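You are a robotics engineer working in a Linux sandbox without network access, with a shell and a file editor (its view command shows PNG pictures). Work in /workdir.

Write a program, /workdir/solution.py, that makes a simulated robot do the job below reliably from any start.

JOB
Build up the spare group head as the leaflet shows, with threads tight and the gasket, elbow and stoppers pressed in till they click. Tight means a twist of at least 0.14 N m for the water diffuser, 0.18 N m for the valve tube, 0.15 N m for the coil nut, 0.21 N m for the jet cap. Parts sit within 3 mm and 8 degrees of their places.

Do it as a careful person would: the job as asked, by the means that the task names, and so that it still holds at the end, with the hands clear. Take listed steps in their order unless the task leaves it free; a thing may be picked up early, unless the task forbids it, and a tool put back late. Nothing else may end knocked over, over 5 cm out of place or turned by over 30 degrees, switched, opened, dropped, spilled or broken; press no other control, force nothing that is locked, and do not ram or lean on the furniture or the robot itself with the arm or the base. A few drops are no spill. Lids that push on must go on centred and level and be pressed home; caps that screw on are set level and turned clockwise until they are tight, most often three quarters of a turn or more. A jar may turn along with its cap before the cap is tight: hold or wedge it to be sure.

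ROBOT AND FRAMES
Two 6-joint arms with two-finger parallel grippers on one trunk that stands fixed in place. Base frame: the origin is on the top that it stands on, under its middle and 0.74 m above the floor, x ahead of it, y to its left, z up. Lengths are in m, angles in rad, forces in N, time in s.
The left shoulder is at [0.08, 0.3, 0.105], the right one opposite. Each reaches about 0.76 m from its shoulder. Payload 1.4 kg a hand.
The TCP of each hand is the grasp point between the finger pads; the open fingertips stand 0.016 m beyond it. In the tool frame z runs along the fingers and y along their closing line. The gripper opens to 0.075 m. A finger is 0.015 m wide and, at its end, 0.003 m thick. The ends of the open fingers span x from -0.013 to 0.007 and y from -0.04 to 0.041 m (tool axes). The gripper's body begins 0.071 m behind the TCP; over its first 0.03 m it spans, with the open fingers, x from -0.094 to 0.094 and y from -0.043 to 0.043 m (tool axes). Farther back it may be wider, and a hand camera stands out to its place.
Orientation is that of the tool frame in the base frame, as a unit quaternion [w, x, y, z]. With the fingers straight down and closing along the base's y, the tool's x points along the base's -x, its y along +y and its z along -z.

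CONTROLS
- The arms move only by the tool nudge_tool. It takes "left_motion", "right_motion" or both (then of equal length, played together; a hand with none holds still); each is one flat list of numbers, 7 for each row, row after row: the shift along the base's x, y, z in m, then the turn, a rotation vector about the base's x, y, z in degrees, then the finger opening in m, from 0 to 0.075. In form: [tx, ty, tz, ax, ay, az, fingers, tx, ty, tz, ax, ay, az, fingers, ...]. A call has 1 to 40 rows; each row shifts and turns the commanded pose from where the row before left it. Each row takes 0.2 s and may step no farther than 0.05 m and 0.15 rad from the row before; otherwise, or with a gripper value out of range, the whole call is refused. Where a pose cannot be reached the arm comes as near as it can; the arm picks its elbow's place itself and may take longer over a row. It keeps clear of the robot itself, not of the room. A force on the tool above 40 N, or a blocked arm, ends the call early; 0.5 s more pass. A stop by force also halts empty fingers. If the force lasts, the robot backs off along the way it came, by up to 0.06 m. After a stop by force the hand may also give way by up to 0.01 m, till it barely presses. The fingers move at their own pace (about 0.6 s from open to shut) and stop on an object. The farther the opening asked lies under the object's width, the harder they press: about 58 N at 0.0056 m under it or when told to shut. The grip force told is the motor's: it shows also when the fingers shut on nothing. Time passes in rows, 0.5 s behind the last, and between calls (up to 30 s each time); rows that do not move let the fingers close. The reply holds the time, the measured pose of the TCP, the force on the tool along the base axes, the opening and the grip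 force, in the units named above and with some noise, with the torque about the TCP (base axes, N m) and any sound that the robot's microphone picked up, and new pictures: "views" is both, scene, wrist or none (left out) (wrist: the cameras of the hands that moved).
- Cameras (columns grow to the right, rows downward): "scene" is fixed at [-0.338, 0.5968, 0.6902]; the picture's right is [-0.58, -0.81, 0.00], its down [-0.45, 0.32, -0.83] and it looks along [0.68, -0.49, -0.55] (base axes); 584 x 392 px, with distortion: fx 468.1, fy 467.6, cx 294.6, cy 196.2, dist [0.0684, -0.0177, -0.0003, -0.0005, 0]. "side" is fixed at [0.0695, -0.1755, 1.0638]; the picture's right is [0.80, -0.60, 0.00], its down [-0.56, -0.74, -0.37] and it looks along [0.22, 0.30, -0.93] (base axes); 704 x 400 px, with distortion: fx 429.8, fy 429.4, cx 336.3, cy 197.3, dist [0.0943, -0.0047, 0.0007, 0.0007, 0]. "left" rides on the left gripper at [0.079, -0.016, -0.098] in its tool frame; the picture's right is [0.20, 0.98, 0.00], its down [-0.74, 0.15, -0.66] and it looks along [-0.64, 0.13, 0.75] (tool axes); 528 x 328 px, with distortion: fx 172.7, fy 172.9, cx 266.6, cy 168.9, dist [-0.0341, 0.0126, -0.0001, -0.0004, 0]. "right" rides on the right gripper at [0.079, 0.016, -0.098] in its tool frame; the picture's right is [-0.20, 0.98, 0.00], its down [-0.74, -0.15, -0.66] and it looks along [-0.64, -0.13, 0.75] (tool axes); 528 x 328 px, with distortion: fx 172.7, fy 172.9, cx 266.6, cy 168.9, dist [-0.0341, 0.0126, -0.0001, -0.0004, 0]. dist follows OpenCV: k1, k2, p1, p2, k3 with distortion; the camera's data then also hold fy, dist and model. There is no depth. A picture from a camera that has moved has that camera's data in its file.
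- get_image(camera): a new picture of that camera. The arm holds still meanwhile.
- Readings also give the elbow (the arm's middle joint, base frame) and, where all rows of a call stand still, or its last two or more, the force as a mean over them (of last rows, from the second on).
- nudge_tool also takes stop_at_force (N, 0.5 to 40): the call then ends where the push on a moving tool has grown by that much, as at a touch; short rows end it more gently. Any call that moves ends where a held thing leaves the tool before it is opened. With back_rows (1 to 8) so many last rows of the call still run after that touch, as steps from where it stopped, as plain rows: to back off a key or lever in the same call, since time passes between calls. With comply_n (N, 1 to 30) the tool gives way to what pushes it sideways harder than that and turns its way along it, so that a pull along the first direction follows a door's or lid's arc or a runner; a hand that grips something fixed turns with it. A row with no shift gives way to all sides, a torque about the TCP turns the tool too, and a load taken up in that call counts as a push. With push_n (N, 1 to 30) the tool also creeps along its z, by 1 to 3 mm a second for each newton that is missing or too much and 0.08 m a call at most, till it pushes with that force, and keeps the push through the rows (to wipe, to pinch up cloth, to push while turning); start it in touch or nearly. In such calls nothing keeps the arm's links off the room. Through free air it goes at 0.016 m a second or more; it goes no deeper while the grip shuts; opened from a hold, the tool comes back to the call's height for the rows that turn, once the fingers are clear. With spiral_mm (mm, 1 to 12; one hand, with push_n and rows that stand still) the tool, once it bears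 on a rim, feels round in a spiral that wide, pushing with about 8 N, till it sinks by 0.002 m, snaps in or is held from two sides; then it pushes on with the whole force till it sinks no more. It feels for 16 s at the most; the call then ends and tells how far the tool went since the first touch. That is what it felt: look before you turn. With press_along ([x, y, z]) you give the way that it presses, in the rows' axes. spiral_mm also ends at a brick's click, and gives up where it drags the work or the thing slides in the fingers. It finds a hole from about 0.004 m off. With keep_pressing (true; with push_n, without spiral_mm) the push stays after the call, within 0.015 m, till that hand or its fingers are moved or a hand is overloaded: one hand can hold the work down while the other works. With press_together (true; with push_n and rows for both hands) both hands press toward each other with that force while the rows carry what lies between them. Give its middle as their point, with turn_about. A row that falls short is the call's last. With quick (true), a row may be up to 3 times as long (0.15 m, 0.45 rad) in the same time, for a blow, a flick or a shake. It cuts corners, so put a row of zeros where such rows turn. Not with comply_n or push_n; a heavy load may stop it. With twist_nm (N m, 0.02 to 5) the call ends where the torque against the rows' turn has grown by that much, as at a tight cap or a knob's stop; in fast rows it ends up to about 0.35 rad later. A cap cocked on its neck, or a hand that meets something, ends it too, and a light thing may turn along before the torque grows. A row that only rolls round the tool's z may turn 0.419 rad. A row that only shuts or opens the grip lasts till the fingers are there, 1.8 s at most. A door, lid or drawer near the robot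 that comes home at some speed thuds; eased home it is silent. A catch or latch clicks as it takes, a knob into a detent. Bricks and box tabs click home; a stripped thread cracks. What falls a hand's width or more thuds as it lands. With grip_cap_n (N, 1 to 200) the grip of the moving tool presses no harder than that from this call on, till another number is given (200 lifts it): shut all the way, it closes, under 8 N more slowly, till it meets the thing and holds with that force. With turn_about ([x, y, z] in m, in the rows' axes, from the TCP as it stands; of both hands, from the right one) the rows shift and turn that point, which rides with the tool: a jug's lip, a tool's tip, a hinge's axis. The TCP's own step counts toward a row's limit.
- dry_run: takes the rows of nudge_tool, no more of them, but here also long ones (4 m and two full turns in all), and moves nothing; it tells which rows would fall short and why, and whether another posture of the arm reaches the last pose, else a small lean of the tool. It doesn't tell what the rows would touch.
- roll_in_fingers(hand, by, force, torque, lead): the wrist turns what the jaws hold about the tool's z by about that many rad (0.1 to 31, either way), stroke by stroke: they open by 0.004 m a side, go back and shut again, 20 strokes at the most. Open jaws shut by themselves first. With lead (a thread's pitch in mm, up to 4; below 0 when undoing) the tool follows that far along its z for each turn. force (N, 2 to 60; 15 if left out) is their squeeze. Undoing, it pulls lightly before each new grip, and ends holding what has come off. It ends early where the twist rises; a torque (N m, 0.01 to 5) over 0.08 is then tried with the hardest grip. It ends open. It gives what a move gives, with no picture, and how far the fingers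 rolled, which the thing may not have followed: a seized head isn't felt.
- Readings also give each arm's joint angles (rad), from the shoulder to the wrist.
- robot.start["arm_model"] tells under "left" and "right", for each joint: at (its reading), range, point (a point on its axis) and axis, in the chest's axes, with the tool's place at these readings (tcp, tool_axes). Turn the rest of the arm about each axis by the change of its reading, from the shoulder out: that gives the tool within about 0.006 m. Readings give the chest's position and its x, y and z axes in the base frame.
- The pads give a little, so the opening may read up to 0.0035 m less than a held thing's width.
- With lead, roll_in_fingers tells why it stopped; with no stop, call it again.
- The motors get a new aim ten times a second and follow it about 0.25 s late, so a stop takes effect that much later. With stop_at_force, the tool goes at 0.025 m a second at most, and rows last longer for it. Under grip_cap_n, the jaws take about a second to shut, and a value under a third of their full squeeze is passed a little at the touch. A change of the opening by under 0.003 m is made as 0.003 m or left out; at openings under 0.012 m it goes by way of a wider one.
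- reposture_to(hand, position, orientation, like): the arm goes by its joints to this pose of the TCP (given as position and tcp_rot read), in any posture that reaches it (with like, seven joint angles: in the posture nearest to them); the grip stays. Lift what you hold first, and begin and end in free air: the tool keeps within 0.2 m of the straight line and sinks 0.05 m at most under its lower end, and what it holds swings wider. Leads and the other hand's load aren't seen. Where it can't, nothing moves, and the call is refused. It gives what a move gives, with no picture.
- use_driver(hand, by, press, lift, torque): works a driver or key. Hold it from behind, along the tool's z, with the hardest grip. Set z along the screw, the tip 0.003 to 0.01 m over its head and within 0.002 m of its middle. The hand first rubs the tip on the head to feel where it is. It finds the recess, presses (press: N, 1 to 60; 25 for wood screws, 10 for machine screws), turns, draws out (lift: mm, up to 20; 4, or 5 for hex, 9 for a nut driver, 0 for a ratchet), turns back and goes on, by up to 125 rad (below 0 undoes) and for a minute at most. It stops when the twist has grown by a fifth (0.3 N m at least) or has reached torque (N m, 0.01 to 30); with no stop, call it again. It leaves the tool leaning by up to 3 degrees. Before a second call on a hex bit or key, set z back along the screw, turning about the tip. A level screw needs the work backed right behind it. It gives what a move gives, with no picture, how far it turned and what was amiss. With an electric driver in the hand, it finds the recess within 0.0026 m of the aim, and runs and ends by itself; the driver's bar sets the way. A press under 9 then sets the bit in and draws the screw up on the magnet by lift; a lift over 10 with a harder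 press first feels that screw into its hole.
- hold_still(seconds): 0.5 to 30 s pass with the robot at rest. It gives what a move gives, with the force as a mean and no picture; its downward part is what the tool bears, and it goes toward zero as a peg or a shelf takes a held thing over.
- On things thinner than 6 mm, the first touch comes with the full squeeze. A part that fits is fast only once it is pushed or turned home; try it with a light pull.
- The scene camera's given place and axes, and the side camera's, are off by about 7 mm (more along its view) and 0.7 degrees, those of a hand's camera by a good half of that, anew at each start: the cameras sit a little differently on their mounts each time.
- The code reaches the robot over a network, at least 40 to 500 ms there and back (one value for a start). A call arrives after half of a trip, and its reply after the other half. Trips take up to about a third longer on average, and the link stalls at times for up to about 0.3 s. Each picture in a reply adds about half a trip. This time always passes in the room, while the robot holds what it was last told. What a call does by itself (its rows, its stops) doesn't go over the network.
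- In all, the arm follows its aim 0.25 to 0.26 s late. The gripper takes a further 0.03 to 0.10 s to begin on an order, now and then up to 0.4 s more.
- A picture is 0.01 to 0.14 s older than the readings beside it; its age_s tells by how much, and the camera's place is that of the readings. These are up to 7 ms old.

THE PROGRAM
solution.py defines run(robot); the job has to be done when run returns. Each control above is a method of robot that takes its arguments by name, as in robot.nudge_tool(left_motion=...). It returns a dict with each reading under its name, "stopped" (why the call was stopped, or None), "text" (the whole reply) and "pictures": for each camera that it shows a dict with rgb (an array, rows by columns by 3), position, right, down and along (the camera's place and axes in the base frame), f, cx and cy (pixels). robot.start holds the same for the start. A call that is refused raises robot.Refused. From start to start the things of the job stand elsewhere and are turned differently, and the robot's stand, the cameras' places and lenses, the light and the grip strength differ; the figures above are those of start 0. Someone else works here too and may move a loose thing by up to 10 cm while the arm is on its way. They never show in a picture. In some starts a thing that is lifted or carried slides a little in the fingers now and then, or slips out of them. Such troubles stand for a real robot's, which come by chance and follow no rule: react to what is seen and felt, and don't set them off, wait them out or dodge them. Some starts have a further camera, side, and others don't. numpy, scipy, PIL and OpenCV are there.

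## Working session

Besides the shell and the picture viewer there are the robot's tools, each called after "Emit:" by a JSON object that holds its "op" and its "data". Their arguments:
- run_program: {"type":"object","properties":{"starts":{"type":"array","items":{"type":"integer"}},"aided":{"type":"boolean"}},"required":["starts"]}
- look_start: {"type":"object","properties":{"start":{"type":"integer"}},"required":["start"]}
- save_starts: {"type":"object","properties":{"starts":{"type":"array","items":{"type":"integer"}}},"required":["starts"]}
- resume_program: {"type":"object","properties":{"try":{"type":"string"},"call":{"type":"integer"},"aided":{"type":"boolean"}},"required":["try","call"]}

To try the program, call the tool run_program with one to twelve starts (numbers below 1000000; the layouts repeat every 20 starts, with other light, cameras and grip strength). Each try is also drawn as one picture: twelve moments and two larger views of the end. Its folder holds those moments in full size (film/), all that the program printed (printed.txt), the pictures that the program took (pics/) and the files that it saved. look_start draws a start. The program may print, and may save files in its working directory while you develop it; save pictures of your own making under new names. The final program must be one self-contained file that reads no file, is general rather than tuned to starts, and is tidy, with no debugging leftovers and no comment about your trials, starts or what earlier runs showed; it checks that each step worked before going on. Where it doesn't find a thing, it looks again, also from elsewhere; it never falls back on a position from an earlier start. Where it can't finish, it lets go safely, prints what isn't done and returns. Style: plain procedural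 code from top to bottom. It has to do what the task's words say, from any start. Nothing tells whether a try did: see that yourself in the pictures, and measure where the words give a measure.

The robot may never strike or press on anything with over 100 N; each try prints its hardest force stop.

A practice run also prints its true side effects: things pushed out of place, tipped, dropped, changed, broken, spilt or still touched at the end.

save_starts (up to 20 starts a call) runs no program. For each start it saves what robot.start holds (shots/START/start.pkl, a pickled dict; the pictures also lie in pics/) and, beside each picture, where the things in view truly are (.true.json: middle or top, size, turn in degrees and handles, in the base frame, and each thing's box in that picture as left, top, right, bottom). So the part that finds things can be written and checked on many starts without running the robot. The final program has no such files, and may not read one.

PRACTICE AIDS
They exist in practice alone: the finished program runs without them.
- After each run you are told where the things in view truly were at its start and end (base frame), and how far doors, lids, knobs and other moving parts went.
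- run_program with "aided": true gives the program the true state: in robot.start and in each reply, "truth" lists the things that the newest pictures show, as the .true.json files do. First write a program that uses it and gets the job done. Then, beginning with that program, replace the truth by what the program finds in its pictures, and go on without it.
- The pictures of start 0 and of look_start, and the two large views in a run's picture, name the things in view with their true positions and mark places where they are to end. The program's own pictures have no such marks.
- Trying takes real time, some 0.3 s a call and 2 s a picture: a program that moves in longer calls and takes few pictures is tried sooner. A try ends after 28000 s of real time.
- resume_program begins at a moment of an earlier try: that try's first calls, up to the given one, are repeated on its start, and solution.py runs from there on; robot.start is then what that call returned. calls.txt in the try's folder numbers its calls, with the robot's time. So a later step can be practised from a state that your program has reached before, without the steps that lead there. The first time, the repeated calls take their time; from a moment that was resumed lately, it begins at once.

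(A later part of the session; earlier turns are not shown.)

```bash
cd /workdir/dev/src; cat a_geometry.py b_things.py c_arms.py
```

```text
"""Builds up the spare group head with two arms.

Lengths are in mm and angles in degrees, except in twists (mm, rad) and in the
calls to the robot. Poses are 4 x 4 matrices.
"""
import itertools
from types import SimpleNamespace

import cv2
import numpy as np
from numpy.linalg import inv, norm
from scipy.spatial.transform import Rotation

job = SimpleNamespace()


class Trouble(Exception):
    """A step did not work."""


# ---------------------------------------------------------------- geometry

def rotation(vector):
    return cv2.Rodrigues(np.array(vector, float))[0]


def frame(axes, place):
    pose = np.eye(4)
    pose[:3, :3], pose[:3, 3] = axes, place
    return pose


def at(x=0, y=0, z=0, yaw=0):
    return frame(rotation([0, 0, np.radians(yaw)]), [x, y, z])


def twist(six):
    return frame(rotation(six[3:]), six[:3])


def untwist(pose):
    return np.r_[pose[:3, 3], Rotation.from_matrix(pose[:3, :3]).as_rotvec()]


def carry_twist(pose):
    """The matrix that takes a twist in the pose's frame to the outer frame."""
    axes = pose[:3, :3]
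    return np.block([[axes, np.cross(pose[:3, 3], axes.T).T], [np.zeros((3, 3)), axes]])


def moved(pose, points):
    return np.asarray(points, float) @ pose[:3, :3].T + pose[:3, 3]


def wrap(angle, period=360):
    return (angle + period / 2) % period - period / 2


def bearing(vector):
    return np.degrees(np.arctan2(vector[1], vector[0]))


def yaw_of(pose):
    return bearing(pose[:2, 1]) - 90


def tilt_of(pose):
    return np.degrees(np.arccos(np.clip(pose[2, 2], -1, 1)))


def posture(place, heading, lean=0):
    """A tool pose: fingers down, camera looking along heading, tips leaning that way."""
    return at(*place, heading) @ twist([0, 0, 0, 0, np.radians(180 - lean), 0])


def spread(*sigmas):
    """The covariance of a twist, from standard deviations in mm and degrees."""
    return np.diag(np.r_[sigmas[:3], np.radians(sigmas[3:])] ** 2)


def grid(*axes):
    return np.array(list(itertools.product(*axes)), float)


# ---------------------------------------------------------------- solids
# A shape is a list of solids, each upright in its own frame. "edges" names those that are looked for in pictures:
# top, bottom, sides and the rim of the hole.

def disc(radius, low, high, edges="tbs", hole=0, x=0, y=0):
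    return SimpleNamespace(middle=np.array([x, y], float), radius=radius, corners=None,
                           low=low, high=high, edges=edges, hole=hole, frame=None)


def spout(radius, start, end, z):
    """A round pipe along y."""
    solid = disc(radius, start, end, "ts")
    solid.frame = at(z=z) @ twist([0, 0, 0, -np.pi / 2, 0, 0])
    return solid


def into_solid(solid, points):
    return points if solid.frame is None else moved(inv(solid.frame), points)


def out_of_solid(solid, points):
    return points if solid.frame is None else moved(solid.frame, points)


def prism(corners, low, high, edges="tbs", hole=0):
    corners = np.array(corners, float)
    middle = corners.mean(0)
    return SimpleNamespace(middle=middle, radius=norm(corners - middle, axis=1).max(), corners=corners,
                           low=low, high=high, edges=edges, hole=hole, frame=None)


def box(x0, x1, y0, y1, low, high, edges="tbs", hole=0):
    return prism([[x0, y0], [x1, y0], [x1, y1], [x0, y1]], low, high, edges, hole)


def hexagon(flats, low, high, edges="tbs"):
    angle = np.radians(30 + 60 * np.arange(6))
    return prism(flats / 3 ** 0.5 * np.c_[np.cos(angle), np.sin(angle)], low, high, edges)


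def circle(middle, radius, z, step):
    """Points on a level circle, each with its direction along the circle."""
    angle = np.linspace(0, 2 * np.pi, max(8, round(2 * np.pi * radius / step)), endpoint=False)
    cos, sin = np.cos(angle), np.sin(angle)
    return np.c_[middle[0] + radius * cos, middle[1] + radius * sin, z + 0 * cos, -sin, cos, 0 * cos]


def line(start, end, step):
    start, span = np.array(start, float), np.subtract(end, start)
    count = max(1, round(norm(span) / step))
    share = (np.arange(count)[:, None] + 0.5) / count
    return np.c_[start + share * span, np.tile(span / norm(span), (count, 1))]


def solid_edges(solid, eye, step):
    pieces, corners, eye = [], solid.corners, into_solid(solid, eye)
    for letter, z in (("t", solid.high), ("b", solid.low)):
        if letter in solid.edges and corners is None:
            pieces.append(circle(solid.middle, solid.radius, z, step))
        elif letter in solid.edges:
            pieces += [line([*a, z], [*b, z], step) for a, b in zip(np.roll(corners, 1, 0), corners)]
    if "s" in solid.edges:
        if corners is None:
            away = eye[:2] - solid.middle
            angle = np.radians(bearing(away)) + np.array([1, -1]) * np.arccos(min(1, solid.radius / norm(away)))
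            corners = solid.middle + solid.radius * np.c_[np.cos(angle), np.sin(angle)]
        pieces += [line([*corner, solid.low], [*corner, solid.high], step) for corner in corners]
    if "h" in solid.edges:
        pieces.append(circle(solid.middle, solid.hole, solid.high, step))
    if solid.frame is not None:
        pieces = [np.c_[moved(solid.frame, piece[:, :3]), piece[:, 3:] @ solid.frame[:3, :3].T] for piece in pieces]
    return pieces


def round_span(start, rays, radius):
    square, lead = (rays ** 2).sum(1) + 1e-12, rays @ start
    room = lead ** 2 - square * (start @ start - radius ** 2)
    root = np.sqrt(np.maximum(room, 0))
    return np.where(room > 0, (-lead - root) / square, np.inf), np.where(room > 0, (root - lead) / square, -np.inf)


def hidden(shape, viewpoint, points, grow=-0.2):
    """Which of the points the shape hides from the viewpoint."""
    result = np.zeros(len(points), bool)
    for solid in shape:
        eye = into_solid(solid, viewpoint)
        rays = into_solid(solid, points) - eye + 1e-9
        low, high = (solid.low - grow - eye[2]) / rays[:, 2], (solid.high + grow - eye[2]) / rays[:, 2]
        enter, leave = np.maximum(np.minimum(low, high), 0), np.maximum(low, high)
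        if solid.corners is None:
            first, last = round_span(eye[:2] - solid.middle, rays[:, :2], solid.radius + grow)
        else:
            sides = solid.corners - np.roll(solid.corners, 1, 0)
            normals = np.c_[sides[:, 1], -sides[:, 0]] / norm(sides, axis=1)[:, None]
            speed = rays[:, :2] @ normals.T + 1e-12
            meet = (((solid.corners - eye[:2]) * normals).sum(1) + grow) / speed
            first, last = np.where(speed < 0, meet, -np.inf).max(1), np.where(speed > 0, meet, np.inf).min(1)
        enter, leave = np.maximum(enter, first), np.minimum(leave, last)
        if solid.hole:
            first, last = round_span(eye[:2] - solid.middle, rays[:, :2], solid.hole - grow)
            enter = np.where((first <= enter) & (enter < last), last, enter)
        result |= (enter < leave) & (enter < 1)
    return result


# ---------------------------------------------------------------- the things

FINGER_EDGES = [([6.81, 3.54, 8.71], [7.24, 7.61, -15.58]), ([7.24, 7.61, -15.58], [7.25, 22.5, -51.9]),
                ([-6.63, -0.51, 7.3], [-46.63, 2.01, -36.04])]
FINGER_HULLS = [[[7, 0, 10], [7, 3.3, 10], [0, 0, 15], [-7, -0.5, 7.4], [-7, 3, 7.4], [7, 7.6, -16], [7, 0, -16]],
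                [[7, 0, -16], [7, 7.6, -16], [-7, -0.5, 7.4], [-7, 3, 7.4], [7, 27, -62], [7, 28, -75], [7, 0, -75],
                 [-47, 1, -36], [-89, 2, -67], [-59, 24, -67]]]
GRIPPER_HULL = grid([-93, 9], [-62, 62], [-65, -145])
TIP = 15


def rounded_box(half_x, half_y, corner):
    angles = np.radians([0, 45, 90])
    quarter = np.c_[half_x - corner + corner * np.cos(angles), half_y - corner + corner * np.sin(angles)]
    return np.vstack([quarter, quarter[::-1] * [-1, 1], -quarter, quarter[::-1] * [1, -1]])


BOWL, VALVE, JET, BLOCK = -72.3, 7.7, 64.2, 109.8
FLOOR = 6
ROBOT = [disc(55, 0, 500, "", 0, 10), disc(48, 0, 160, "", 0, 60, 300), disc(48, 0, 160, "", 0, 60, -300)]
PARKED = [disc(95, 0, 400, "")]
TRAY, TAPER = [prism(rounded_box(95.5, 116.1, 10), 0, 15, "")], 4.5
HEAD = [box(-125, 125, -58, 58, 0, 8.7), disc(45.7, 41, 47.5, "tsh", 37, BOWL), disc(44, 9, 41, "", 0, BOWL),
        box(-30, 96.6, -20, 20, 9, 40, ""), box(96.6, 122.8, -48.5, 48.5, 9, 43.9, "t"),
        disc(5.5, 43.8, 43.9, "t", 0, BLOCK, 32.5), disc(5.5, 43.8, 43.9, "t", 0, BLOCK, -32.5),
        disc(25.1, 41, 44.4, "t", 0, BOWL), disc(3.5, 44.4, 54.3, "ts", 0, BOWL),
        disc(13.8, 40, 48.3, "tbs", 0, VALVE), disc(8.3, 48.3, 56, "tsh", 6.5, VALVE),
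        disc(14.8, 40, 48.3, "tbs", 0, JET), disc(10.1, 48.3, 54, "tsh", 9.1, JET)]
SHAPES = {
    "water diffuser": [disc(14.6, 0, 12, "tbsh", 4.4)],
    "shower cup": [disc(27.8, 1.5, 20, "ts"), disc(30, 0, 1.5, "b")],
    "blue gasket": [disc(36.5, 0, 8, "tbh", 29)],
    "flow jet": [hexagon(10.3, 8, 22), disc(3.9, 0, 8, "bs")],
    "jet strainer": [disc(7.8, 0, 22)],
    "copper ring": [disc(14.9, 0, 2, "tbh", 11.7)],
    "jet cap": [hexagon(29.2, 0, 22, "bs"), disc(12.8, 22, 26.2, "t")],
    "valve seal": [disc(14.1, 0, 3, "tbh", 9.9)],
    "valve plunger": [disc(5.4, 0, 28)],
    "valve tube": [hexagon(25.4, 0, 10), disc(7.9, 10, 44.3, "ts"), disc(4.9, 44.3, 56, ""), disc(4.1, 56, 69, "ts")],
    "solenoid coil": [box(-17, 17, -17.8, 17.8, 0, 36, "tbsh", 8.3), box(-3, 3, -28.2, -18, 9, 10, "t"),
                      box(4.8, 11.4, -28.2, -18, 19.5, 20.5, "t"), box(-11.4, -4.8, -28.2, -18, 19.5, 20.5, "t")],
    "coil washer": [disc(11.9, 0, 2, "tbh", 5.6)],
    "coil nut": [disc(12.1, 0, 10, "tbsh", 5.3)],
    "drain elbow": [disc(6.5, 17.3, 21, "t"), disc(8.5, 9.6, 17.3, "bs"), disc(8.5, 0, 9.1, "bs"), spout(3.6, 7, 22, 14.5)],
    "red stopper": [disc(8.4, 7, 20), disc(4.7, 0, 7, "bs")]}
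PLAIN, BRASS = (-0.11, 0.07), (-0.23, -0.42)
TINTS = {"water diffuser": BRASS, "flow jet": BRASS, "valve tube": BRASS, "coil nut": BRASS,
         "blue gasket": (0.2, 0.37), "copper ring": (-0.35, -0.08), "red stopper": (-0.74, 0.03), "jet cap": (-0.17, 0)}
PEG_TOP = 18


def step(name, x, y, z, entry, slack, width, hold, depth, turn=0, squeeze=40, keyed=False, torque=0, turns=3,
         press=None, aside=0, drop=0, snug=False, spare=0.26, yaw=0):
    """A step of the leaflet. The part ends with its foot at x, y, z on the head. It first meets the head at the
    height entry, and may be let go slack above the height to which the fingers bring it, which is drop above the end.
    The fingers take it where it is width wide, hold above its foot, aside from its axis and depth behind their tips,
    at any heading or at multiples of turn. A click fit is pressed with the fingertips press apart."""
    return SimpleNamespace(name=name, seat=at(x, y, z, yaw), entry=entry, slack=slack, width=width, hold=hold, depth=depth,
                           turn=turn, squeeze=squeeze, keyed=keyed, torque=torque, thread=360 * turns, press=press,
                           aside=aside, drop=drop, snug=snug, spare=spare)


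LEAFLET = [
    step("water diffuser", BOWL, 0, 44.4, 54.5, 3, 29.2, 7, 4.5, torque=0.14, drop=3.75),
    step("shower cup", BOWL, 0, 40, 56.5, 3, 56, 13, 6, squeeze=9),
    step("blue gasket", BOWL, 0, 41, 60, 2.5, 7.5, 6.5, 1.5, squeeze=9, press=62, aside=32.8, drop=15.5),
    step("flow jet", JET, 0, 40, 54, 4, 10.3, 18.5, 3.5, turn=60),
    step("jet strainer", JET, 0, 48, 62, 4, 15.6, 17, 5, squeeze=25),
    step("copper ring", JET, 0, 48.3, 70, 4, 29.8, 1, 3.5, squeeze=25),
    step("jet cap", JET, 0, 50.3, 70, 3, 29, 13, 8, turn=60, torque=0.21, drop=3.75),
    step("valve seal", VALVE, 0, 48.3, 56, 3.2, 28.2, 1.5, 3.5, squeeze=60, snug=True),
    step("valve plunger", VALVE, 0, 48, 56, 4, 10.8, 23, 6),
    step("valve tube", VALVE, 0, 51, 76, 3, 25, 6, 4, turn=60, torque=0.18, drop=3.75),
    step("solenoid coil", VALVE, 0, 61, 120, 5, 35, 29, 8, turn=90, keyed=True, yaw=3),
    step("coil washer", VALVE, 0, 97, 120, 4, 23.8, 1, 3.5, drop=3),
    step("coil nut", VALVE, 0, 98.3, 120, 3, 24.2, 7.5, 4, torque=0.15, turns=6, drop=9, spare=0.17),
    step("drain elbow", VALVE, 0, 110, 120, 5, 16.4, 14.5, 7, turn=180, squeeze=60, keyed=True, press=0),
    step("red stopper", BLOCK, 32.5, 37, 44, 4, 16.8, 16.5, 5, squeeze=60, press=0),
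    step("red stopper", BLOCK, -32.5, 37, 44, 4, 16.8, 16.5, 5, squeeze=60, press=0)]
BY_SIZE = [["blue gasket", "shower cup", "solenoid coil"],
           ["valve seal", "water diffuser", "coil washer", "coil nut", "copper ring", "red stopper", "valve tube"],
           ["jet cap", "jet strainer", "drain elbow"], ["valve plunger", "flow jet"]]
# ---------------------------------------------------------------- arms
# job.state holds what is learnt from the pictures, with its covariance in job.doubt. For each arm: the
# errors of the six joint readings, of the base's place and of the tool's length, and a twist of the
# camera on its mount. For the head and each tray: x, y and yaw.

JOINTS = [0, 1, 3, 4, 5, 6]
STRAIGHTEST = np.radians(26)
MOST_SAG, MOST_STEERING = np.array([30, 30, 30, 0.15, 0.15, 0.15]), np.array([3.5, 3.5, 0, 0.05, 0.05, 0.05])
LEFT_CAMERA = frame(Rotation.from_rotvec([-34.36, -27.96, 74.70], degrees=True).as_matrix(), [79.9, -16.1, -102.4])


def new_hand(name, index):
    model, side = job.reply["arm_model"][name], 1 - 2 * index
    chest = np.array(job.reply["chest position"])
    axes = np.array(model["axis"])[JOINTS]
    tool_axes = Rotation.from_matrix(np.array(model["tool_axes"]).T).as_matrix()
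    hand = SimpleNamespace(
        name=name, side=side, zero=np.array(model["at"])[JOINTS], limits=np.array(model["range"])[JOINTS],
        pivots=1000 * (np.array(model["point"])[JOINTS] + chest), axes=axes / norm(axes, axis=1)[:, None],
        home=frame(tool_axes, 1000 * (model["tcp"] + chest)),
        camera=np.diag([1, side, 1, 1]) @ LEFT_CAMERA @ np.diag([side, 1, 1, 1]),
        errors=slice(16 * index, 16 * index + 10), mount=slice(16 * index + 10, 16 * index + 16), held=None,
        tint=None, sag=np.zeros(6))
    hand.limits[2, 0] = STRAIGHTEST
    hand.base = hand.pivots[0, :2]
    centre = hand.pivots[5] + hand.axes[5] * ((hand.pivots[4] - hand.pivots[5]) @ hand.axes[5])
    hand.wrist = moved(inv(hand.home), centre)
    hand.links = norm(np.diff([*hand.pivots[1:4], centre], axis=0), axis=1)
    hand.shape_at_zero = arm_shape(hand, hand.home[None])[0][0]
    hand.aim, hand.width = read_pose(hand), opening(hand)
    return hand


def read_pose(hand):
    turn = Rotation.from_quat(np.roll(job.reply[hand.name + "_tcp_rot"], -1))
    return frame(turn.as_matrix(), 1000 * np.array(job.reply[hand.name + "_position"]))


def read_angles(hand):
    return np.array(job.reply[hand.name + "_joint angles"])[JOINTS]


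def opening(hand):
    return 1000 * job.reply[hand.name + "_width"]


def force(hand):
    return np.array(job.reply[hand.name + "_wrist_force"])


def chain(hand, angles):
    """The tool's pose at these joint angles, and each joint's twist."""
    pose, pivots, axes = np.eye(4), [], []
    for pivot, axis, angle in zip(hand.pivots, hand.axes, angles - hand.zero):
        pivots.append(moved(pose, pivot))
        axes.append(pose[:3, :3] @ axis)
        turn = rotation(axis * angle)
        pose = pose @ frame(turn, pivot - turn @ pivot)
    return pose @ hand.home, np.c_[np.cross(pivots, axes), axes].T


def arm_shape(hand, poses):
    """For tool poses: the six joints' angles in the arm's own terms, and the places of the wrist's two motors."""
    tool_x, tool_z = poses[:, :3, 0], poses[:, :3, 2]
    centre = poses[:, :3, :3] @ hand.wrist + poses[:, :3, 3]
    swing = np.arctan2(centre[:, 1] - hand.base[1], centre[:, 0] - hand.base[0])
    out, up = np.c_[np.cos(swing), np.sin(swing), 0 * swing], np.array([0, 0, 1])
    pitch = np.arctan2((tool_z * out).sum(1), -tool_z[:, 2])
    bend = np.arcsin(np.clip((tool_z * np.cross(up, out)).sum(1), -1, 1))
    ahead = out * np.cos(pitch)[:, None] + up * np.sin(pitch)[:, None]
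    roll = np.arctan2((np.cross(ahead, -tool_x) * tool_z).sum(1), -(ahead * tool_x).sum(1))
    elbow_end = centre + hand.links[2] * (up * np.cos(pitch)[:, None] - out * np.sin(pitch)[:, None])
    reach = ((elbow_end - [*hand.base, 0]) * out).sum(1) - norm(hand.pivots[1, :2] - hand.base)
    rise = elbow_end[:, 2] - hand.pivots[1, 2]
    upper, fore, chord = hand.links[0], hand.links[1], np.hypot(reach, rise)
    lift = np.arctan2(rise, reach) + np.arccos(np.clip((upper ** 2 + chord ** 2 - fore ** 2) / (2 * upper * chord), -1, 1))
    fold = np.arccos(np.clip((chord ** 2 - upper ** 2 - fore ** 2) / (2 * upper * fore), -1, 1))
    angles = np.c_[swing * hand.axes[0, 2], -lift, fold, lift - fold - pitch, bend * hand.axes[4, 0],
                   -roll * hand.axes[5, 2]]
    return angles, np.stack([elbow_end, centre + 40 * ahead], 1)


def solve_arm(hand, goals):
    """The joint readings at which the tool truly has these poses."""
    errors = job.state[hand.errors]
    angles = arm_shape(hand, at(*-errors[6:9]) @ np.reshape(goals, (-1, 4, 4)) @ at(z=-errors[9]))[0]
    return angles - hand.shape_at_zero + hand.zero - errors[:6]


def reach_margin(hand, goals):
    """How many degrees the tightest joint stays from its limit."""
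    angles = solve_arm(hand, goals)
    return np.degrees(np.minimum(angles - hand.limits[:, 0], hand.limits[:, 1] - angles).min(1))


def true_pose(hand, pose, angles):
    errors = job.state[hand.errors]
    bent = chain(hand, angles + errors[:6])[0] @ inv(chain(hand, angles)[0])
    return at(*errors[6:9]) @ bent @ pose @ at(z=errors[9])


def where(hand):
    return true_pose(hand, read_pose(hand), read_angles(hand))


def as_read(hand, goal):
    """What the readings will say when the tool truly has this pose."""
    errors, angles = job.state[hand.errors], solve_arm(hand, goal)[0]
    bent = chain(hand, angles + errors[:6])[0] @ inv(chain(hand, angles)[0])
    return inv(bent) @ at(*-errors[6:9]) @ goal @ at(z=-errors[9])


# ---------------------------------------------------------------- motion

def command(control, **arguments):
    reply = getattr(job.robot, control)(**arguments)
    job.reply = {**job.reply, **reply}
    job.clicks += "snap" in reply["text"] or "click" in reply["text"]
    return reply


def steps(hand, start, goal, pace, roll=8):
    """Poses along a straight line; the wrist rolls the way that its joint allows."""
    radials = [bearing(pose[:2, 3] - hand.base) for pose in (start, goal)]
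    first, last = (radial + wrap(yaw_of(pose) - radial) for radial, pose in zip(radials, (start, goal)))
    level = at(yaw=-first) @ start
    tilt = untwist(inv(level) @ at(yaw=-last) @ goal) * [0, 0, 0, 1, 1, 1]
    shift = goal[:3, 3] - start[:3, 3]
    roll = min(roll, pace / 2)
    count = int(max(norm(shift) / pace, (abs(last - first) + np.degrees(norm(tilt))) / roll)) + 1
    return [frame((at(yaw=first + share * (last - first)) @ level @ twist(share * tilt))[:3, :3],
                  start[:3, 3] + share * shift) for share in np.arange(1, count + 1) / count]


def split(start, goal):
    """Poses from start to goal that are no farther apart than a row may step."""
    shift, turn = goal[:3, 3] - start[:3, 3], untwist(goal @ inv(start))[3:]
    rolls = norm(np.cross(turn, start[:3, 2])) < 0.015 and norm(shift) < 1.7
    count = int(max(norm(shift) / 49, norm(turn) / (0.41 if rolls else 0.148))) + 1
    return [frame(rotation(share * turn) @ start[:3, :3], start[:3, 3] + share * shift)
            for share in np.arange(1, count + 1) / count]


def play(hand, poses, width=None, rest=0, **options):
    """Leads the commanded pose through these poses, given as they will be read."""
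    width = hand.width if width is None else float(np.clip(width, 0, 75))
    poses = [hand.aim, *poses]
    poses = [pose for start, goal in zip(poses, poses[1:]) for pose in split(start, goal)] + poses[-1:] * rest
    views = options.pop("views", "none")
    for first in range(0, len(poses), 40):
        batch, rows = poses[first:first + 40], []
        for start, goal in zip([hand.aim, *batch], batch):
            rows += [*(goal[:3, 3] - start[:3, 3]) / 1000, *np.degrees(untwist(goal @ inv(start))[3:]), width / 1000]
        reply = command("nudge_tool", views=views if first + 40 >= len(poses) else "none",
                        **{hand.name + "_motion": [float(number) for number in rows]}, **options)
        hand.aim, hand.width = batch[-1], width
        if reply["stopped"] or "out of reach" in reply["text"]:
            hand.aim, hand.sag = read_pose(hand), np.zeros(6)
            if "left the tool" in reply["text"] or "twist_nm" not in options:
                raise Trouble(reply["stopped"] or "the %s arm fell short" % hand.name)
            break
    return reply


def offset(hand):
    """How far the tool stands off its command: a shift and a turn."""
    now = read_pose(hand)
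    return np.r_[now[:3, 3] - hand.aim[:3, 3], untwist(now @ inv(hand.aim))[3:]]


def lag(hand):
    """How far the tool stands off its command because something holds it back."""
    return offset(hand) - hand.sag


def note_sag(hand):
    """Notes how far the soft joints let the tool hang off its command in free air."""
    hand.sag = np.clip(offset(hand), -MOST_SAG, MOST_SAG)


def order(hand, goal, sag):
    """The command that brings the tool to this true pose."""
    goal = as_read(hand, goal)
    return frame(rotation(-sag[3:]) @ goal[:3, :3], goal[:3, 3] - sag[:3])


def move(hand, *goals, pace=30, roll=8, **options):
    """Goes through these true poses in straight lines."""
    poses = [hand.aim]
    for goal in goals:
        poses += steps(hand, poses[-1], order(hand, goal, hand.sag), pace, roll)
    return play(hand, poses[1:], **options)


def settle(hand, goal, within=0.5, tries=4):
    """Corrects the tool's pose in free air until it is this near to the goal."""
    for _ in range(tries):
        miss = untwist(inv(where(hand)) @ goal)
        if norm(miss[:3]) < within and np.degrees(norm(miss[3:])) < 2 * within:
            break
        note_sag(hand)
        move(hand, goal, pace=8)


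def sink(hand, goal, by):
    """Lowers the command, and steers the tool back over the goal as far as that takes little force."""
    aim = order(hand, goal, hand.sag + np.clip(lag(hand), -MOST_STEERING, MOST_STEERING))
    aim[2, 3] = hand.aim[2, 3] - by
    play(hand, steps(hand, hand.aim, aim, 2.5))


def height_over(hand, goal):
    return where(hand)[2, 3] - goal[2, 3]


def lower(hand, goal, stage=4, most_lag=6):
    """Goes down to the goal by stages, until the tool is there or is held up."""
    for _ in range(40):
        if height_over(hand, goal) < 0.7 or lag(hand)[2] > most_lag:
            break
        sink(hand, goal, np.clip(height_over(hand, goal), 2, stage))
        note("  low", job.robot.n, (where(hand)[:3, 3] - goal[:3, 3]).round(1), "lag %.1f" % lag(hand)[2], force(hand), true_local(job.current.name))  #dev


def wiggle(hand, radius):
    """Circles the command out to this radius and back, so that a part that bears lightly on a rim slides off it."""
    sizes = radius * np.minimum(1, 1.5 * np.sin(np.linspace(0, np.pi, 22)[1:]))
    play(hand, [at(*moved(at(yaw=45 * count), [size, 0, 0])) @ hand.aim for count, size in enumerate(sizes)])


def relax(hand):
    """Stops pushing on whatever the tool touches."""
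    move(hand, where(hand), pace=6)


def raised(pose, by):
    return at(z=by) @ pose
```

```bash
cd /workdir/dev/src; cat d_pictures.py e_room.py
```

```text
# ---------------------------------------------------------------- pictures

def new_view(hand, reply):
    picture = reply["pictures"][hand.name]
    view = SimpleNamespace(
        hand=hand, pose=read_pose(hand), angles=read_angles(hand), width=opening(hand),
        focal=np.array([picture["f"], picture["fy"]]), centre=np.array([picture["cx"], picture["cy"]]),
        lens=np.array(picture["dist"]), image=(255 * (picture["rgb"] / 255) ** 0.7).astype("f4"), blockers=[])
    view.grain = grain_of(view.image)
    aim_view(view)
    return view


def place_view(view):
    view.mount = view.hand.camera @ twist(job.state[view.hand.mount])
    view.tool = true_pose(view.hand, view.pose, view.angles)
    view.camera = view.tool @ view.mount


def aim_view(view):
    """Places the picture's camera by the present calibration, and finds the gripper and the table in it."""
    place_view(view)
    mask = np.zeros(view.image.shape[:2], "u1")
    hulls = [np.add(hull, [0, view.width / 2, 0]) * [1, side, 1] for hull in FINGER_HULLS for side in (1, -1)]
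    for hull in hulls + [GRIPPER_HULL]:
        corners = pixels(view, moved(inv(view.mount), hull))
        cv2.fillConvexPoly(mask, cv2.convexHull(np.round(corners).astype("i4")), 1)
    mask[:2], mask[-2:], mask[:, :2], mask[:, -2:] = 1, 1, 1, 1
    view.free = cv2.dilate(mask, np.ones((3, 3), "u1")) == 0
    if view.hand.tint is not None:
        tint = chroma(cv2.GaussianBlur(view.image, (0, 0), 0.7)) - view.hand.tint
        view.table = (150 * np.clip(1.2 - norm(tint, axis=2) / 0.17, 0, 1)).astype("f4")


def look(hand, *goals, rest=2, **options):
    return new_view(hand, move(hand, *goals, rest=rest, views="wrist", **options))


def grain_of(image):
    """A map of the picture's edges: the direction doubled as a complex number, the size up to one."""
    smooth = cv2.GaussianBlur(image, (0, 0), 0.6)
    across, down = (cv2.Scharr(smooth, cv2.CV_32F, k, 1 - k, scale=1 / 32) for k in (1, 0))
    energy = (across ** 2 + down ** 2).sum(2)
    floor = 9 + 3 * np.median(energy)
    return ((across + 1j * down) ** 2).sum(2) / (cv2.dilate(energy, np.ones((3, 3))) + floor)


def pixels(view, points):
    """Where points, given in the camera's frame, show in the picture."""
    depth = np.maximum(points[..., 2], 1e-3)
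    x, y = points[..., 0] / depth, points[..., 1] / depth
    square = np.minimum(x * x + y * y, 6)
    k1, k2, p1, p2, k3 = view.lens
    gain = 1 + square * (k1 + square * (k2 + square * k3))
    bent = np.stack([x * gain + 2 * p1 * x * y + p2 * (square + 2 * x * x),
                     y * gain + p1 * (square + 2 * y * y) + 2 * p2 * x * y], -1)
    return np.clip(bent * view.focal + view.centre, -3000, 3000)


def project(view, points):
    return pixels(view, moved(inv(view.camera), points))


def sample(image, spots, how=cv2.INTER_LINEAR):
    flat = np.asarray(spots, "f4").reshape(-1, 2)
    rows = np.resize(flat, (len(flat) // 1024 + 1, 1024, 2))
    found = cv2.remap(image, rows, None, how, borderMode=cv2.BORDER_REPLICATE)
    return found.reshape(-1, *image.shape[2:])[:len(flat)].reshape(*spots.shape[:-1], *image.shape[2:])


def nearest(image, spots):
    index = np.clip(spots + 0.5, 0, np.array(image.shape[1::-1]) - 1).astype(int)
    return image[index[..., 1], index[..., 0]]


def outline(view, shape, pose, spacing=2):
    """The shape's edges that the camera can see, as points and directions in the shape's frame."""
    eye = (inv(pose) @ view.camera)[:3, 3]
    step = max(0.8, spacing * norm(eye) / view.focal[0])
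    edges = np.vstack([piece for solid in shape for piece in solid_edges(solid, eye, step)])
    edges = edges[~hidden(shape, eye, edges[:, :3])]
    return edges[visible(view, moved(pose, edges[:, :3]), shape)]


def visible(view, points, own=None):
    """Which of the points none of the picture's blockers hides, apart from their own shape."""
    flat = points.reshape(-1, 3)
    clear = np.ones(len(flat), bool)
    for shape, pose in view.blockers:
        if shape is not own:
            clear &= ~hidden(shape, (inv(pose) @ view.camera)[:3, 3], moved(inv(pose), flat), 1)
    return clear.reshape(points.shape[:-1])


def trace(view, edges, into_camera):
    """The edge points' pixels and their normals in the picture."""
    points = edges[:, :3] @ np.swapaxes(into_camera[..., :3, :3], -1, -2) + into_camera[..., None, :3, 3]
    spots = pixels(view, points)
    along = pixels(view, points + 0.2 * edges[:, 3:] @ np.swapaxes(into_camera[..., :3, :3], -1, -2)) - spots
    along /= norm(along, axis=-1, keepdims=True) + 1e-9
    return points, spots, along[..., ::-1] * [-1, 1]


def agreement(view, edges, into_camera, free):
    """For each pose, how well the picture's edges agree with these, summed, and how many are in view."""
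    _, spots, normals = trace(view, edges, into_camera)
    seen = nearest(free, spots)
    grain = sample(view.grain.view("f4").reshape(*free.shape, 2), spots)
    doubled = normals[..., 0] ** 2 - normals[..., 1] ** 2, 2 * normals[..., 0] * normals[..., 1]
    return (seen * (grain[..., 0] * doubled[0] + grain[..., 1] * doubled[1])).sum(-1), seen.sum(-1)


def silhouette(view, shape, pose):
    """Where the shape's first solid borders on the table, as the camera sees it: points on the table."""
    eye, solid = (inv(pose) @ view.camera)[:3, 3], shape[0]
    top = eye[:2] + (solid.corners - eye[:2]) * eye[2] / (eye[2] - solid.high)
    foot = solid.corners - np.sign(solid.corners) * (TAPER if shape is TRAY else 0)
    hull = cv2.convexHull(np.vstack([top, foot]).astype("f4"))[:, 0]
    step = 3 * norm(eye) / view.focal[0]
    edges = np.vstack([line([*a, 0], [*b, 0], step) for a, b in zip(np.roll(hull, 1, 0), hull) if norm(a - b) > 2])
    return edges[~hidden(shape[1:], eye, edges[:, :3], 2) & visible(view, moved(pose, edges[:, :3]))]


def edge_equations(view, image, edges, into_camera, reach, free):
    """Normal equations for a twist of the shape that lays its edges on the nearest ones in the image, and the
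    number of edge points that found one. In an image of one channel only edges that rise outward count."""
    points, spots, normals = trace(view, edges, into_camera)
    seen = nearest(free, spots)
    edges, points, spots, normals = edges[seen], points[seen], spots[seen], normals[seen]
    if len(edges) < 3:
        return np.zeros((6, 6)), np.zeros(6), 0, 0
    offsets = np.arange(-reach - 1, reach + 1.1, 0.5)
    across = spots[:, None] + normals[:, None] * offsets[:, None]
    profile = sum(sample(image, across + k * normals[:, None, ::-1] * [-1, 1], cv2.INTER_CUBIC)
                  for k in (-0.7, 0, 0.7)) / 3
    slope = profile[:, 2:] - profile[:, :-2]
    slope = norm(slope, axis=2) if image.ndim == 3 else np.maximum(slope, 0)
    before, here, after, offsets = slope[:, :-2], slope[:, 1:-1], slope[:, 2:], offsets[2:-2]
    merit = (here > before) * (here >= after) * np.minimum(here, 60) ** 0.5 * np.exp(-(offsets / reach) ** 2)
    best = np.arange(len(edges)), merit.argmax(1)
    bend = np.minimum(before[best] - 2 * here[best] + after[best], -1e-6)
    miss = offsets[best[1]] + np.clip(0.25 * (before[best] - after[best]) / bend, -0.5, 0.5)
    weight = (merit[best] > 0) * np.clip((here[best] - 3) / 20, 0, 1) / (1 + (4 * miss / reach) ** 2) / 0.7 ** 2
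    pull = np.stack([((pixels(view, points + 0.1 * axis) - spots) * normals).sum(1) / 0.1
                     for axis in into_camera[:3, :3].T], 1)
    slopes = np.c_[pull, np.cross(edges[:, :3], pull)]
    return slopes.T @ (slopes * weight[:, None]), slopes.T @ (weight * miss), weight.sum() * 0.7 ** 2, len(edges)


def by_edges(view, shape, pose, reach):
    return edge_equations(view, view.image, outline(view, shape, pose), inv(view.camera) @ pose, reach, view.free)


def by_colour(view, shape, pose, reach):
    return edge_equations(view, view.table, silhouette(view, shape, pose), inv(view.camera) @ pose, reach, view.free)


def fit(views, shape, guess, doubt, reaches=(3, 2, 2, 1.5, 1.5), start=None, method=by_edges):
    """Lays a shape on the pictures. Returns its pose, the covariance and how well the edges agree."""
    pose, belief = guess if start is None else start, inv(doubt)
    for reach in reaches:
        square, pull = belief.copy(), -belief @ untwist(inv(guess) @ pose)
        for view in views:
            more = method(view, shape, pose, reach)
            square, pull = square + more[0], pull + more[1]
        pose = pose @ twist(np.linalg.solve(square, pull))
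    if method is by_edges:
        total, count = np.ravel(scores(views, shape, pose, [pose]))
    else:
        total, count = more[2:]
    return SimpleNamespace(pose=pose, doubt=inv(square), total=total, count=count, match=total / (count + 10))


def scores(views, shape, typical, poses, spacing=2):
    """The agreement and the count of edge points for many poses that look much like the typical one."""
    total, count = np.zeros(len(poses)), np.zeros(len(poses))
    for view in views:
        edges = outline(view, shape, typical, spacing)
        for first in range(0, len(poses) * (len(edges) > 0), 500):
            more = agreement(view, edges, inv(view.camera) @ np.array(poses[first:first + 500]), view.free)
            total[first:first + 500] += more[0]
            count[first:first + 500] += more[1]
    return total, count


def seek(views, shape, guess, xs, ys, yaws=(0,), zs=(0,), spacing=2):
    """The best of a grid of poses around the guess."""
    poses = [guess @ at(*offset) for offset in grid(xs, ys, zs, yaws)]
    total, count = scores(views, shape, guess, poses, spacing)
    return poses[np.argmax(total / np.sqrt(count + 10))]


def span(half, step):
    return step * np.arange(-round(half / step), round(half / step) + 1)


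# ---------------------------------------------------------------- calibration

BODIES = {"head": slice(32, 35), "left tray": slice(35, 38), "right tray": slice(38, 41)}
JITTER = spread(0.6, 0.6, 0.6, 0.27, 0.27, 0.22)


def start_calibration():
    arm = np.r_[np.radians([1, 1, 1, 1.5, 1.5, 2]), 1.5, 1.5, 2.5, 3, 2.7, 2.7, 4.5, np.radians([0.3] * 3)]
    job.state, job.doubt = np.zeros(41), np.diag(np.r_[arm, arm, np.ones(9)] ** 2)
    drift = arm * np.r_[[0.03] * 10, np.zeros(6)]
    job.drift = np.diag(np.r_[drift, drift, [0.1, 0.1, 0.0005] * 3] ** 2)


def body_pose(body):
    x, y, yaw = job.state[BODIES[body]]
    return at(x, y, 0, np.degrees(yaw))


def put_body(body, pose, sigma, angle):
    """Sets a body's place afresh, with this doubt in mm and degrees."""
    rows = BODIES[body]
    job.state[rows] = *pose[:2, 3], np.radians(yaw_of(pose))
    job.doubt[rows], job.doubt[:, rows] = 0, 0
    job.doubt[rows, rows] = np.diag([sigma, sigma, np.radians(angle)]) ** 2


def learn(slopes, prior, change, posterior):
    """Takes a fitted twist, whose prior was that of the state plus noise, into the state."""
    gain = job.doubt @ slopes.T @ inv(prior)
    job.state = job.state + gain @ change
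    job.doubt = job.doubt - gain @ (prior - posterior) @ gain.T


def finger_edges(hand, width):
    pieces = []
    for side in (1, -1):
        for start, end in FINGER_EDGES[:2 if side == -hand.side and width < 70 else 3]:
            edges = line(np.add(start, [0, width / 2, 0]), np.add(end, [0, width / 2, 0]), 2.5)
            pieces.append(edges * [1, side, 1, 1, side, 1])
    return np.vstack(pieces)


def calibrate_mount(hand, views):
    """Finds where the camera sits on the gripper, from the outline of the fingers."""
    everywhere = np.ones_like(views[0].free)
    mounts = np.array([hand.camera @ at(*offset) for offset in grid(span(9, 1), span(9, 1), span(14, 2))])
    merit = sum(agreement(view, finger_edges(hand, view.width)[::3], inv(mounts), everywhere)[0] for view in views)
    mount, belief = mounts[merit.argmax()], inv(spread(2.7, 2.7, 4.5, 0.3, 0.3, 0.3))
    for reach in (3, 2, 2, 1.5, 1.5, 1.5):
        square, pull, across = belief.copy(), -belief @ untwist(inv(hand.camera) @ mount), -carry_twist(mount)
        for view in views:
            more = edge_equations(view, view.image, finger_edges(hand, view.width), inv(mount), reach, everywhere)
            square += across.T @ more[0] @ across * 2 / len(views)
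            pull += across.T @ more[1] * 2 / len(views)
        mount = mount @ twist(np.linalg.solve(square, pull))
    job.state[hand.mount] = untwist(inv(hand.camera) @ mount)
    job.doubt[hand.mount, hand.mount] = inv(square) + spread(0.2, 0.2, 0.3, 0.02, 0.02, 0.02)


def body_doubt(view, body):
    """How the body's pose, as it appears in the picture, depends on the state, and its covariance besides."""
    hand, into = view.hand, inv(body_pose(body))
    slopes = np.zeros((6, len(job.state)))
    joints = chain(hand, view.angles + job.state[hand.errors][:6])[1]
    slopes[:, hand.errors] = -carry_twist(into) @ np.c_[joints, np.eye(6, 3), np.r_[view.tool[:3, 2], 0, 0, 0]]
    slopes[:, hand.mount] = -carry_twist(into @ view.camera)
    slopes[:2, BODIES[body]], slopes[5, BODIES[body]] = into[:2, :3] * [1, 1, 0], [0, 0, 1]
    noise = carry_twist(into @ view.tool)
    return slopes, noise @ JITTER @ noise.T


def observe(view, body):
    """Fits a body in one picture and learns from it. Returns the shift from where things near it are believed to be
    to where this camera sees them, or None if the body is not there."""
    job.doubt = job.doubt + job.drift
    place_view(view)
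    slopes, noise = body_doubt(view, body)
    prior = slopes @ job.doubt @ slopes.T + 2 * noise
    found = fit([view], body_shape(body), body_pose(body), prior, (8, 5, 3, 2), method=by_colour)
    if body == "head":
        fits = [fit([view], built(), body_pose(body), prior, start=start) for start in (body_pose(body), found.pose)]
        found = max(fits, key=lambda one: one.total)
    change = untwist(inv(body_pose(body)) @ found.pose)
    OBSERVED(view, body, found, change, change @ inv(prior) @ change)  #dev
    if found.match < 0.2 or change @ inv(prior) @ change > 100:
        return None
    seen = inv(view.camera) @ found.pose
    learn(slopes, prior, change, found.doubt)
    place_view(view)
    return view.camera @ seen @ inv(body_pose(body))

# ---------------------------------------------------------------- the room
# Obstacles are kept as a map of heights. job.ground holds the furniture; the head, the trays and the parts are
# drawn on it, and the map is widened by three margins: for the fingertips, the fingers and the rest of the hand.

CELL, CORNER, CELLS = 2, np.array([-200, -800]), (800, 420)
MARGINS = np.array([2, 5, 11])


def cells(points):
    return (np.asarray(points)[..., :2] - CORNER) / CELL


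def rim_points(solid):
    corners = circle(solid.middle, solid.radius, 0, 5)[:, :2] if solid.corners is None else solid.corners
    return out_of_solid(solid, np.array([[*corner, z] for corner in corners for z in (solid.low, solid.high)]))


def built():
    """The head's shape with the parts that are on it."""
    return HEAD + job.added


def loose(*without):
    """The shapes and poses of the parts that lie about."""
    return [(SHAPES[part.name], part.pose) for part in job.parts
            if part.pose is not None and not any(part is other for other in without)]


def partner(hand):
    return job.hands[hand is job.hands[0]]


def map_room(hand, *without, least=0):
    """Draws the map afresh for this hand, without these parts."""
    heights = np.zeros(CELLS, "f4")
    for body in ("left tray", "right tray"):
        rim = np.round(cells(moved(body_pose(body), rim_points(TRAY[0])[::2]) * 0.98 + body_pose(body)[:3, 3] * 0.02))
        cv2.fillConvexPoly(heights, rim.astype("i4"), FLOOR)
        cv2.polylines(heights, [rim.astype("i4")], True, TRAY[0].high, 2)
    things = [(built(), body_pose("head")), (ROBOT, at()), (PARKED, at(*parking(partner(hand))[:2, 3]))]
    solids = [moved(pose, rim_points(solid)) for shape, pose in things + loose(*without) for solid in shape]
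    for points in sorted(solids, key=lambda points: points[:, 2].max()):
        cv2.fillConvexPoly(heights, cv2.convexHull(np.round(cells(points)).astype("i4")), points[:, 2].max())
    heights = np.maximum(np.maximum(heights, least), job.ground)
    job.heights = np.array([cv2.dilate(heights, round_kernel(2 * margin)) + margin - 2 for margin in MARGINS])


def round_kernel(size):
    return cv2.getStructuringElement(cv2.MORPH_ELLIPSE, (int(size) // CELL | 1,) * 2)


def hand_points(hand, width):
    """Points all over the hand, in the tool's frame, each with the number of its margin."""
    points = []
    for z in (15, 11, 8, 2, -4, -12, -20, -30, -40, -50, -62):
        front, back = np.interp(z, [-66, -36, 7, 15], [-92, -47, -7.5, -2]), np.interp(z, [10, 15], [7.5, 2])
        thick = np.interp(z, [-62, -16, 16], [27, 7.6, 3.3])
        points += [[x, side * (width / 2 + y), z, z < -4] for side in (1, -1)
                   for x in np.linspace(front, back, 3 - int(front) // 20)
                   for y in (0, np.interp(x, [front, max(front + 1, -8)], [3 + max(0, -z - 40), thick]))]
    body = grid(np.linspace(-94, 10, 6), np.linspace(-1, 1, 5) * max(43, width / 2 + 28), [-68, -104], [2])
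    camera = grid([60, 80, 100], np.array([-23, 0, 23]) - 16 * hand.side, [-88, -128], [2])
    return np.vstack([points, body, camera])


def clearance(hand, poses, width, least_margin=0, load=None):
    """How high the hand, the wrist and the load stay above the map in each of these poses."""
    points = hand_points(hand, width)
    if load is not None:
        points = np.vstack([points, np.c_[load, np.zeros(len(load))]])
    motors = (arm_shape(hand, poses)[1][:, :, None] + 38 * np.vstack([np.eye(3)[:2], -np.eye(3)]))
    places = np.hstack([points[:, :3] @ np.swapaxes(poses[:, :3, :3], 1, 2) + poses[:, None, :3, 3],
                        motors.reshape(len(poses), -1, 3)])
    margin = np.r_[np.maximum(points[:, 3], least_margin), [2] * 10].astype(int)
    index = np.clip(cells(places) + 0.5, 0, np.array(CELLS[::-1]) - 1).astype(int)
    return (places[..., 2] - job.heights[margin, index[..., 1], index[..., 0]]).min(1)


def load_points(hand):
    if hand.held is not None:
        return moved(hand.held.grip, np.vstack([rim_points(solid) for solid in SHAPES[hand.held.name]]))


def polar(hand, radius, swing, z, lean):
    return posture([*hand.base + radius * rotation([0, 0, np.radians(swing)])[:2, 0], z], swing, lean)


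def route(hand, goal, width, margin):
    """The shortest way to the goal that keeps clear of everything, over two stops at the most."""
    start, load = where(hand), load_points(hand)
    stops = [raised(end, by) for end in (start, goal) for by in (25, 50, 80, 120)]
    stops += [polar(hand, radius, hand.side * swing, z, lean) for swing in range(-80, 61, 20)
              for radius, z, lean in ((200, 130, 0), (280, 120, 10), (360, 110, 15), (440, 110, 20), (520, 110, 30),
                                      (240, 190, 20), (320, 180, 25), (400, 180, 25), (480, 170, 30))]
    tightest = min(0.5, reach_margin(hand, [start, goal]).min() - 2)
    stops = [start, goal] + [stop for stop in stops if reach_margin(hand, stop)[0] > tightest + 1.5]
    room = clearance(hand, np.array(stops), width, margin, load)
    known = {}

    def passable(first, second):
        if first != second and (first, second) not in known:
            poses = np.array(steps(hand, stops[first], stops[second], 8))
            ends = [room[end] if end < 2 else 0 for end in (first, second)]
            near = [norm(poses[:, :2, 3] - stops[end][:2, 3], axis=1) < 6 for end in (first, second)]
            least = np.minimum(0, np.minimum(ends[0] * near[0], ends[1] * near[1]) - 3 * (near[0] | near[1]))
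            known[first, second] = (reach_margin(hand, poses).min() > tightest
                                    and (clearance(hand, poses, width, margin, load) >= least).all())
        return first == second or known[first, second]

    places = np.array([[*stop[:3, 3], *60 * stop[:2, 0]] for stop in stops])
    apart = norm(places[:, None] - places, axis=2) + 30 * (1 - np.eye(len(stops)))
    for pair in np.argsort(apart[0][:, None] + apart + apart[1], axis=None):
        first, second = divmod(pair, len(stops))
        if passable(0, first) and passable(second, 1) and passable(first, second):
            return [stops[stop] for stop in dict.fromkeys([first, second, 1]) if stop]
    return None


def parking(hand):
    return polar(hand, 240, 45 * hand.side, 170, 10)


def parked(hand):
    return norm(where(hand)[:3, 3] - parking(hand)[:3, 3]) < 30


def travel(hand, goal, width=None, **options):
    """Takes the hand to the goal by a clear way, after parking the other one."""
    if not parked(partner(hand)):
        travel(partner(hand), parking(partner(hand)))
    widest = opening(hand) if width is None else max(width, opening(hand))
    for least, margin in ((32, 2), (0, 1)):
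        map_room(hand, hand.held, least=least)
        stops = route(hand, goal, widest, margin)
        if stops:
            note_sag(hand)
            return move(hand, *[stop for stop in stops[:-1] for _ in range(2)], goal, width=width, **options)
    raise Trouble("no clear way for the %s arm" % hand.name)


def strain(hand, poses, width, rise):
    """How awkward each tool pose is, with the way down to it from this height; inf where it is impossible."""
    cost = np.zeros(len(poses))
    for height in np.linspace(0, rise, 2 + int(rise / 20)):
        lifted = at(z=height) @ poses
        margin, room = reach_margin(hand, lifted), clearance(hand, lifted, width)
        spare = clearance(hand, at(z=8) @ lifted, width + 6, 1)
        cost = np.maximum(cost, np.where((margin > 1.5) & (room > 0), 0, np.inf)
                          + np.maximum(7 - margin, 0) + np.clip(5 - spare, 0, 20) / 3)
    angles = np.degrees(arm_shape(hand, poses)[0])
    lean = np.degrees(np.arccos(np.clip(-poses[:, 2, 2], -1, 1)))
    return cost + np.abs(angles[:, 4]) / 15 + (angles[:, 5] / 60) ** 2 + lean / 16 + (lean / 14) ** 2
```

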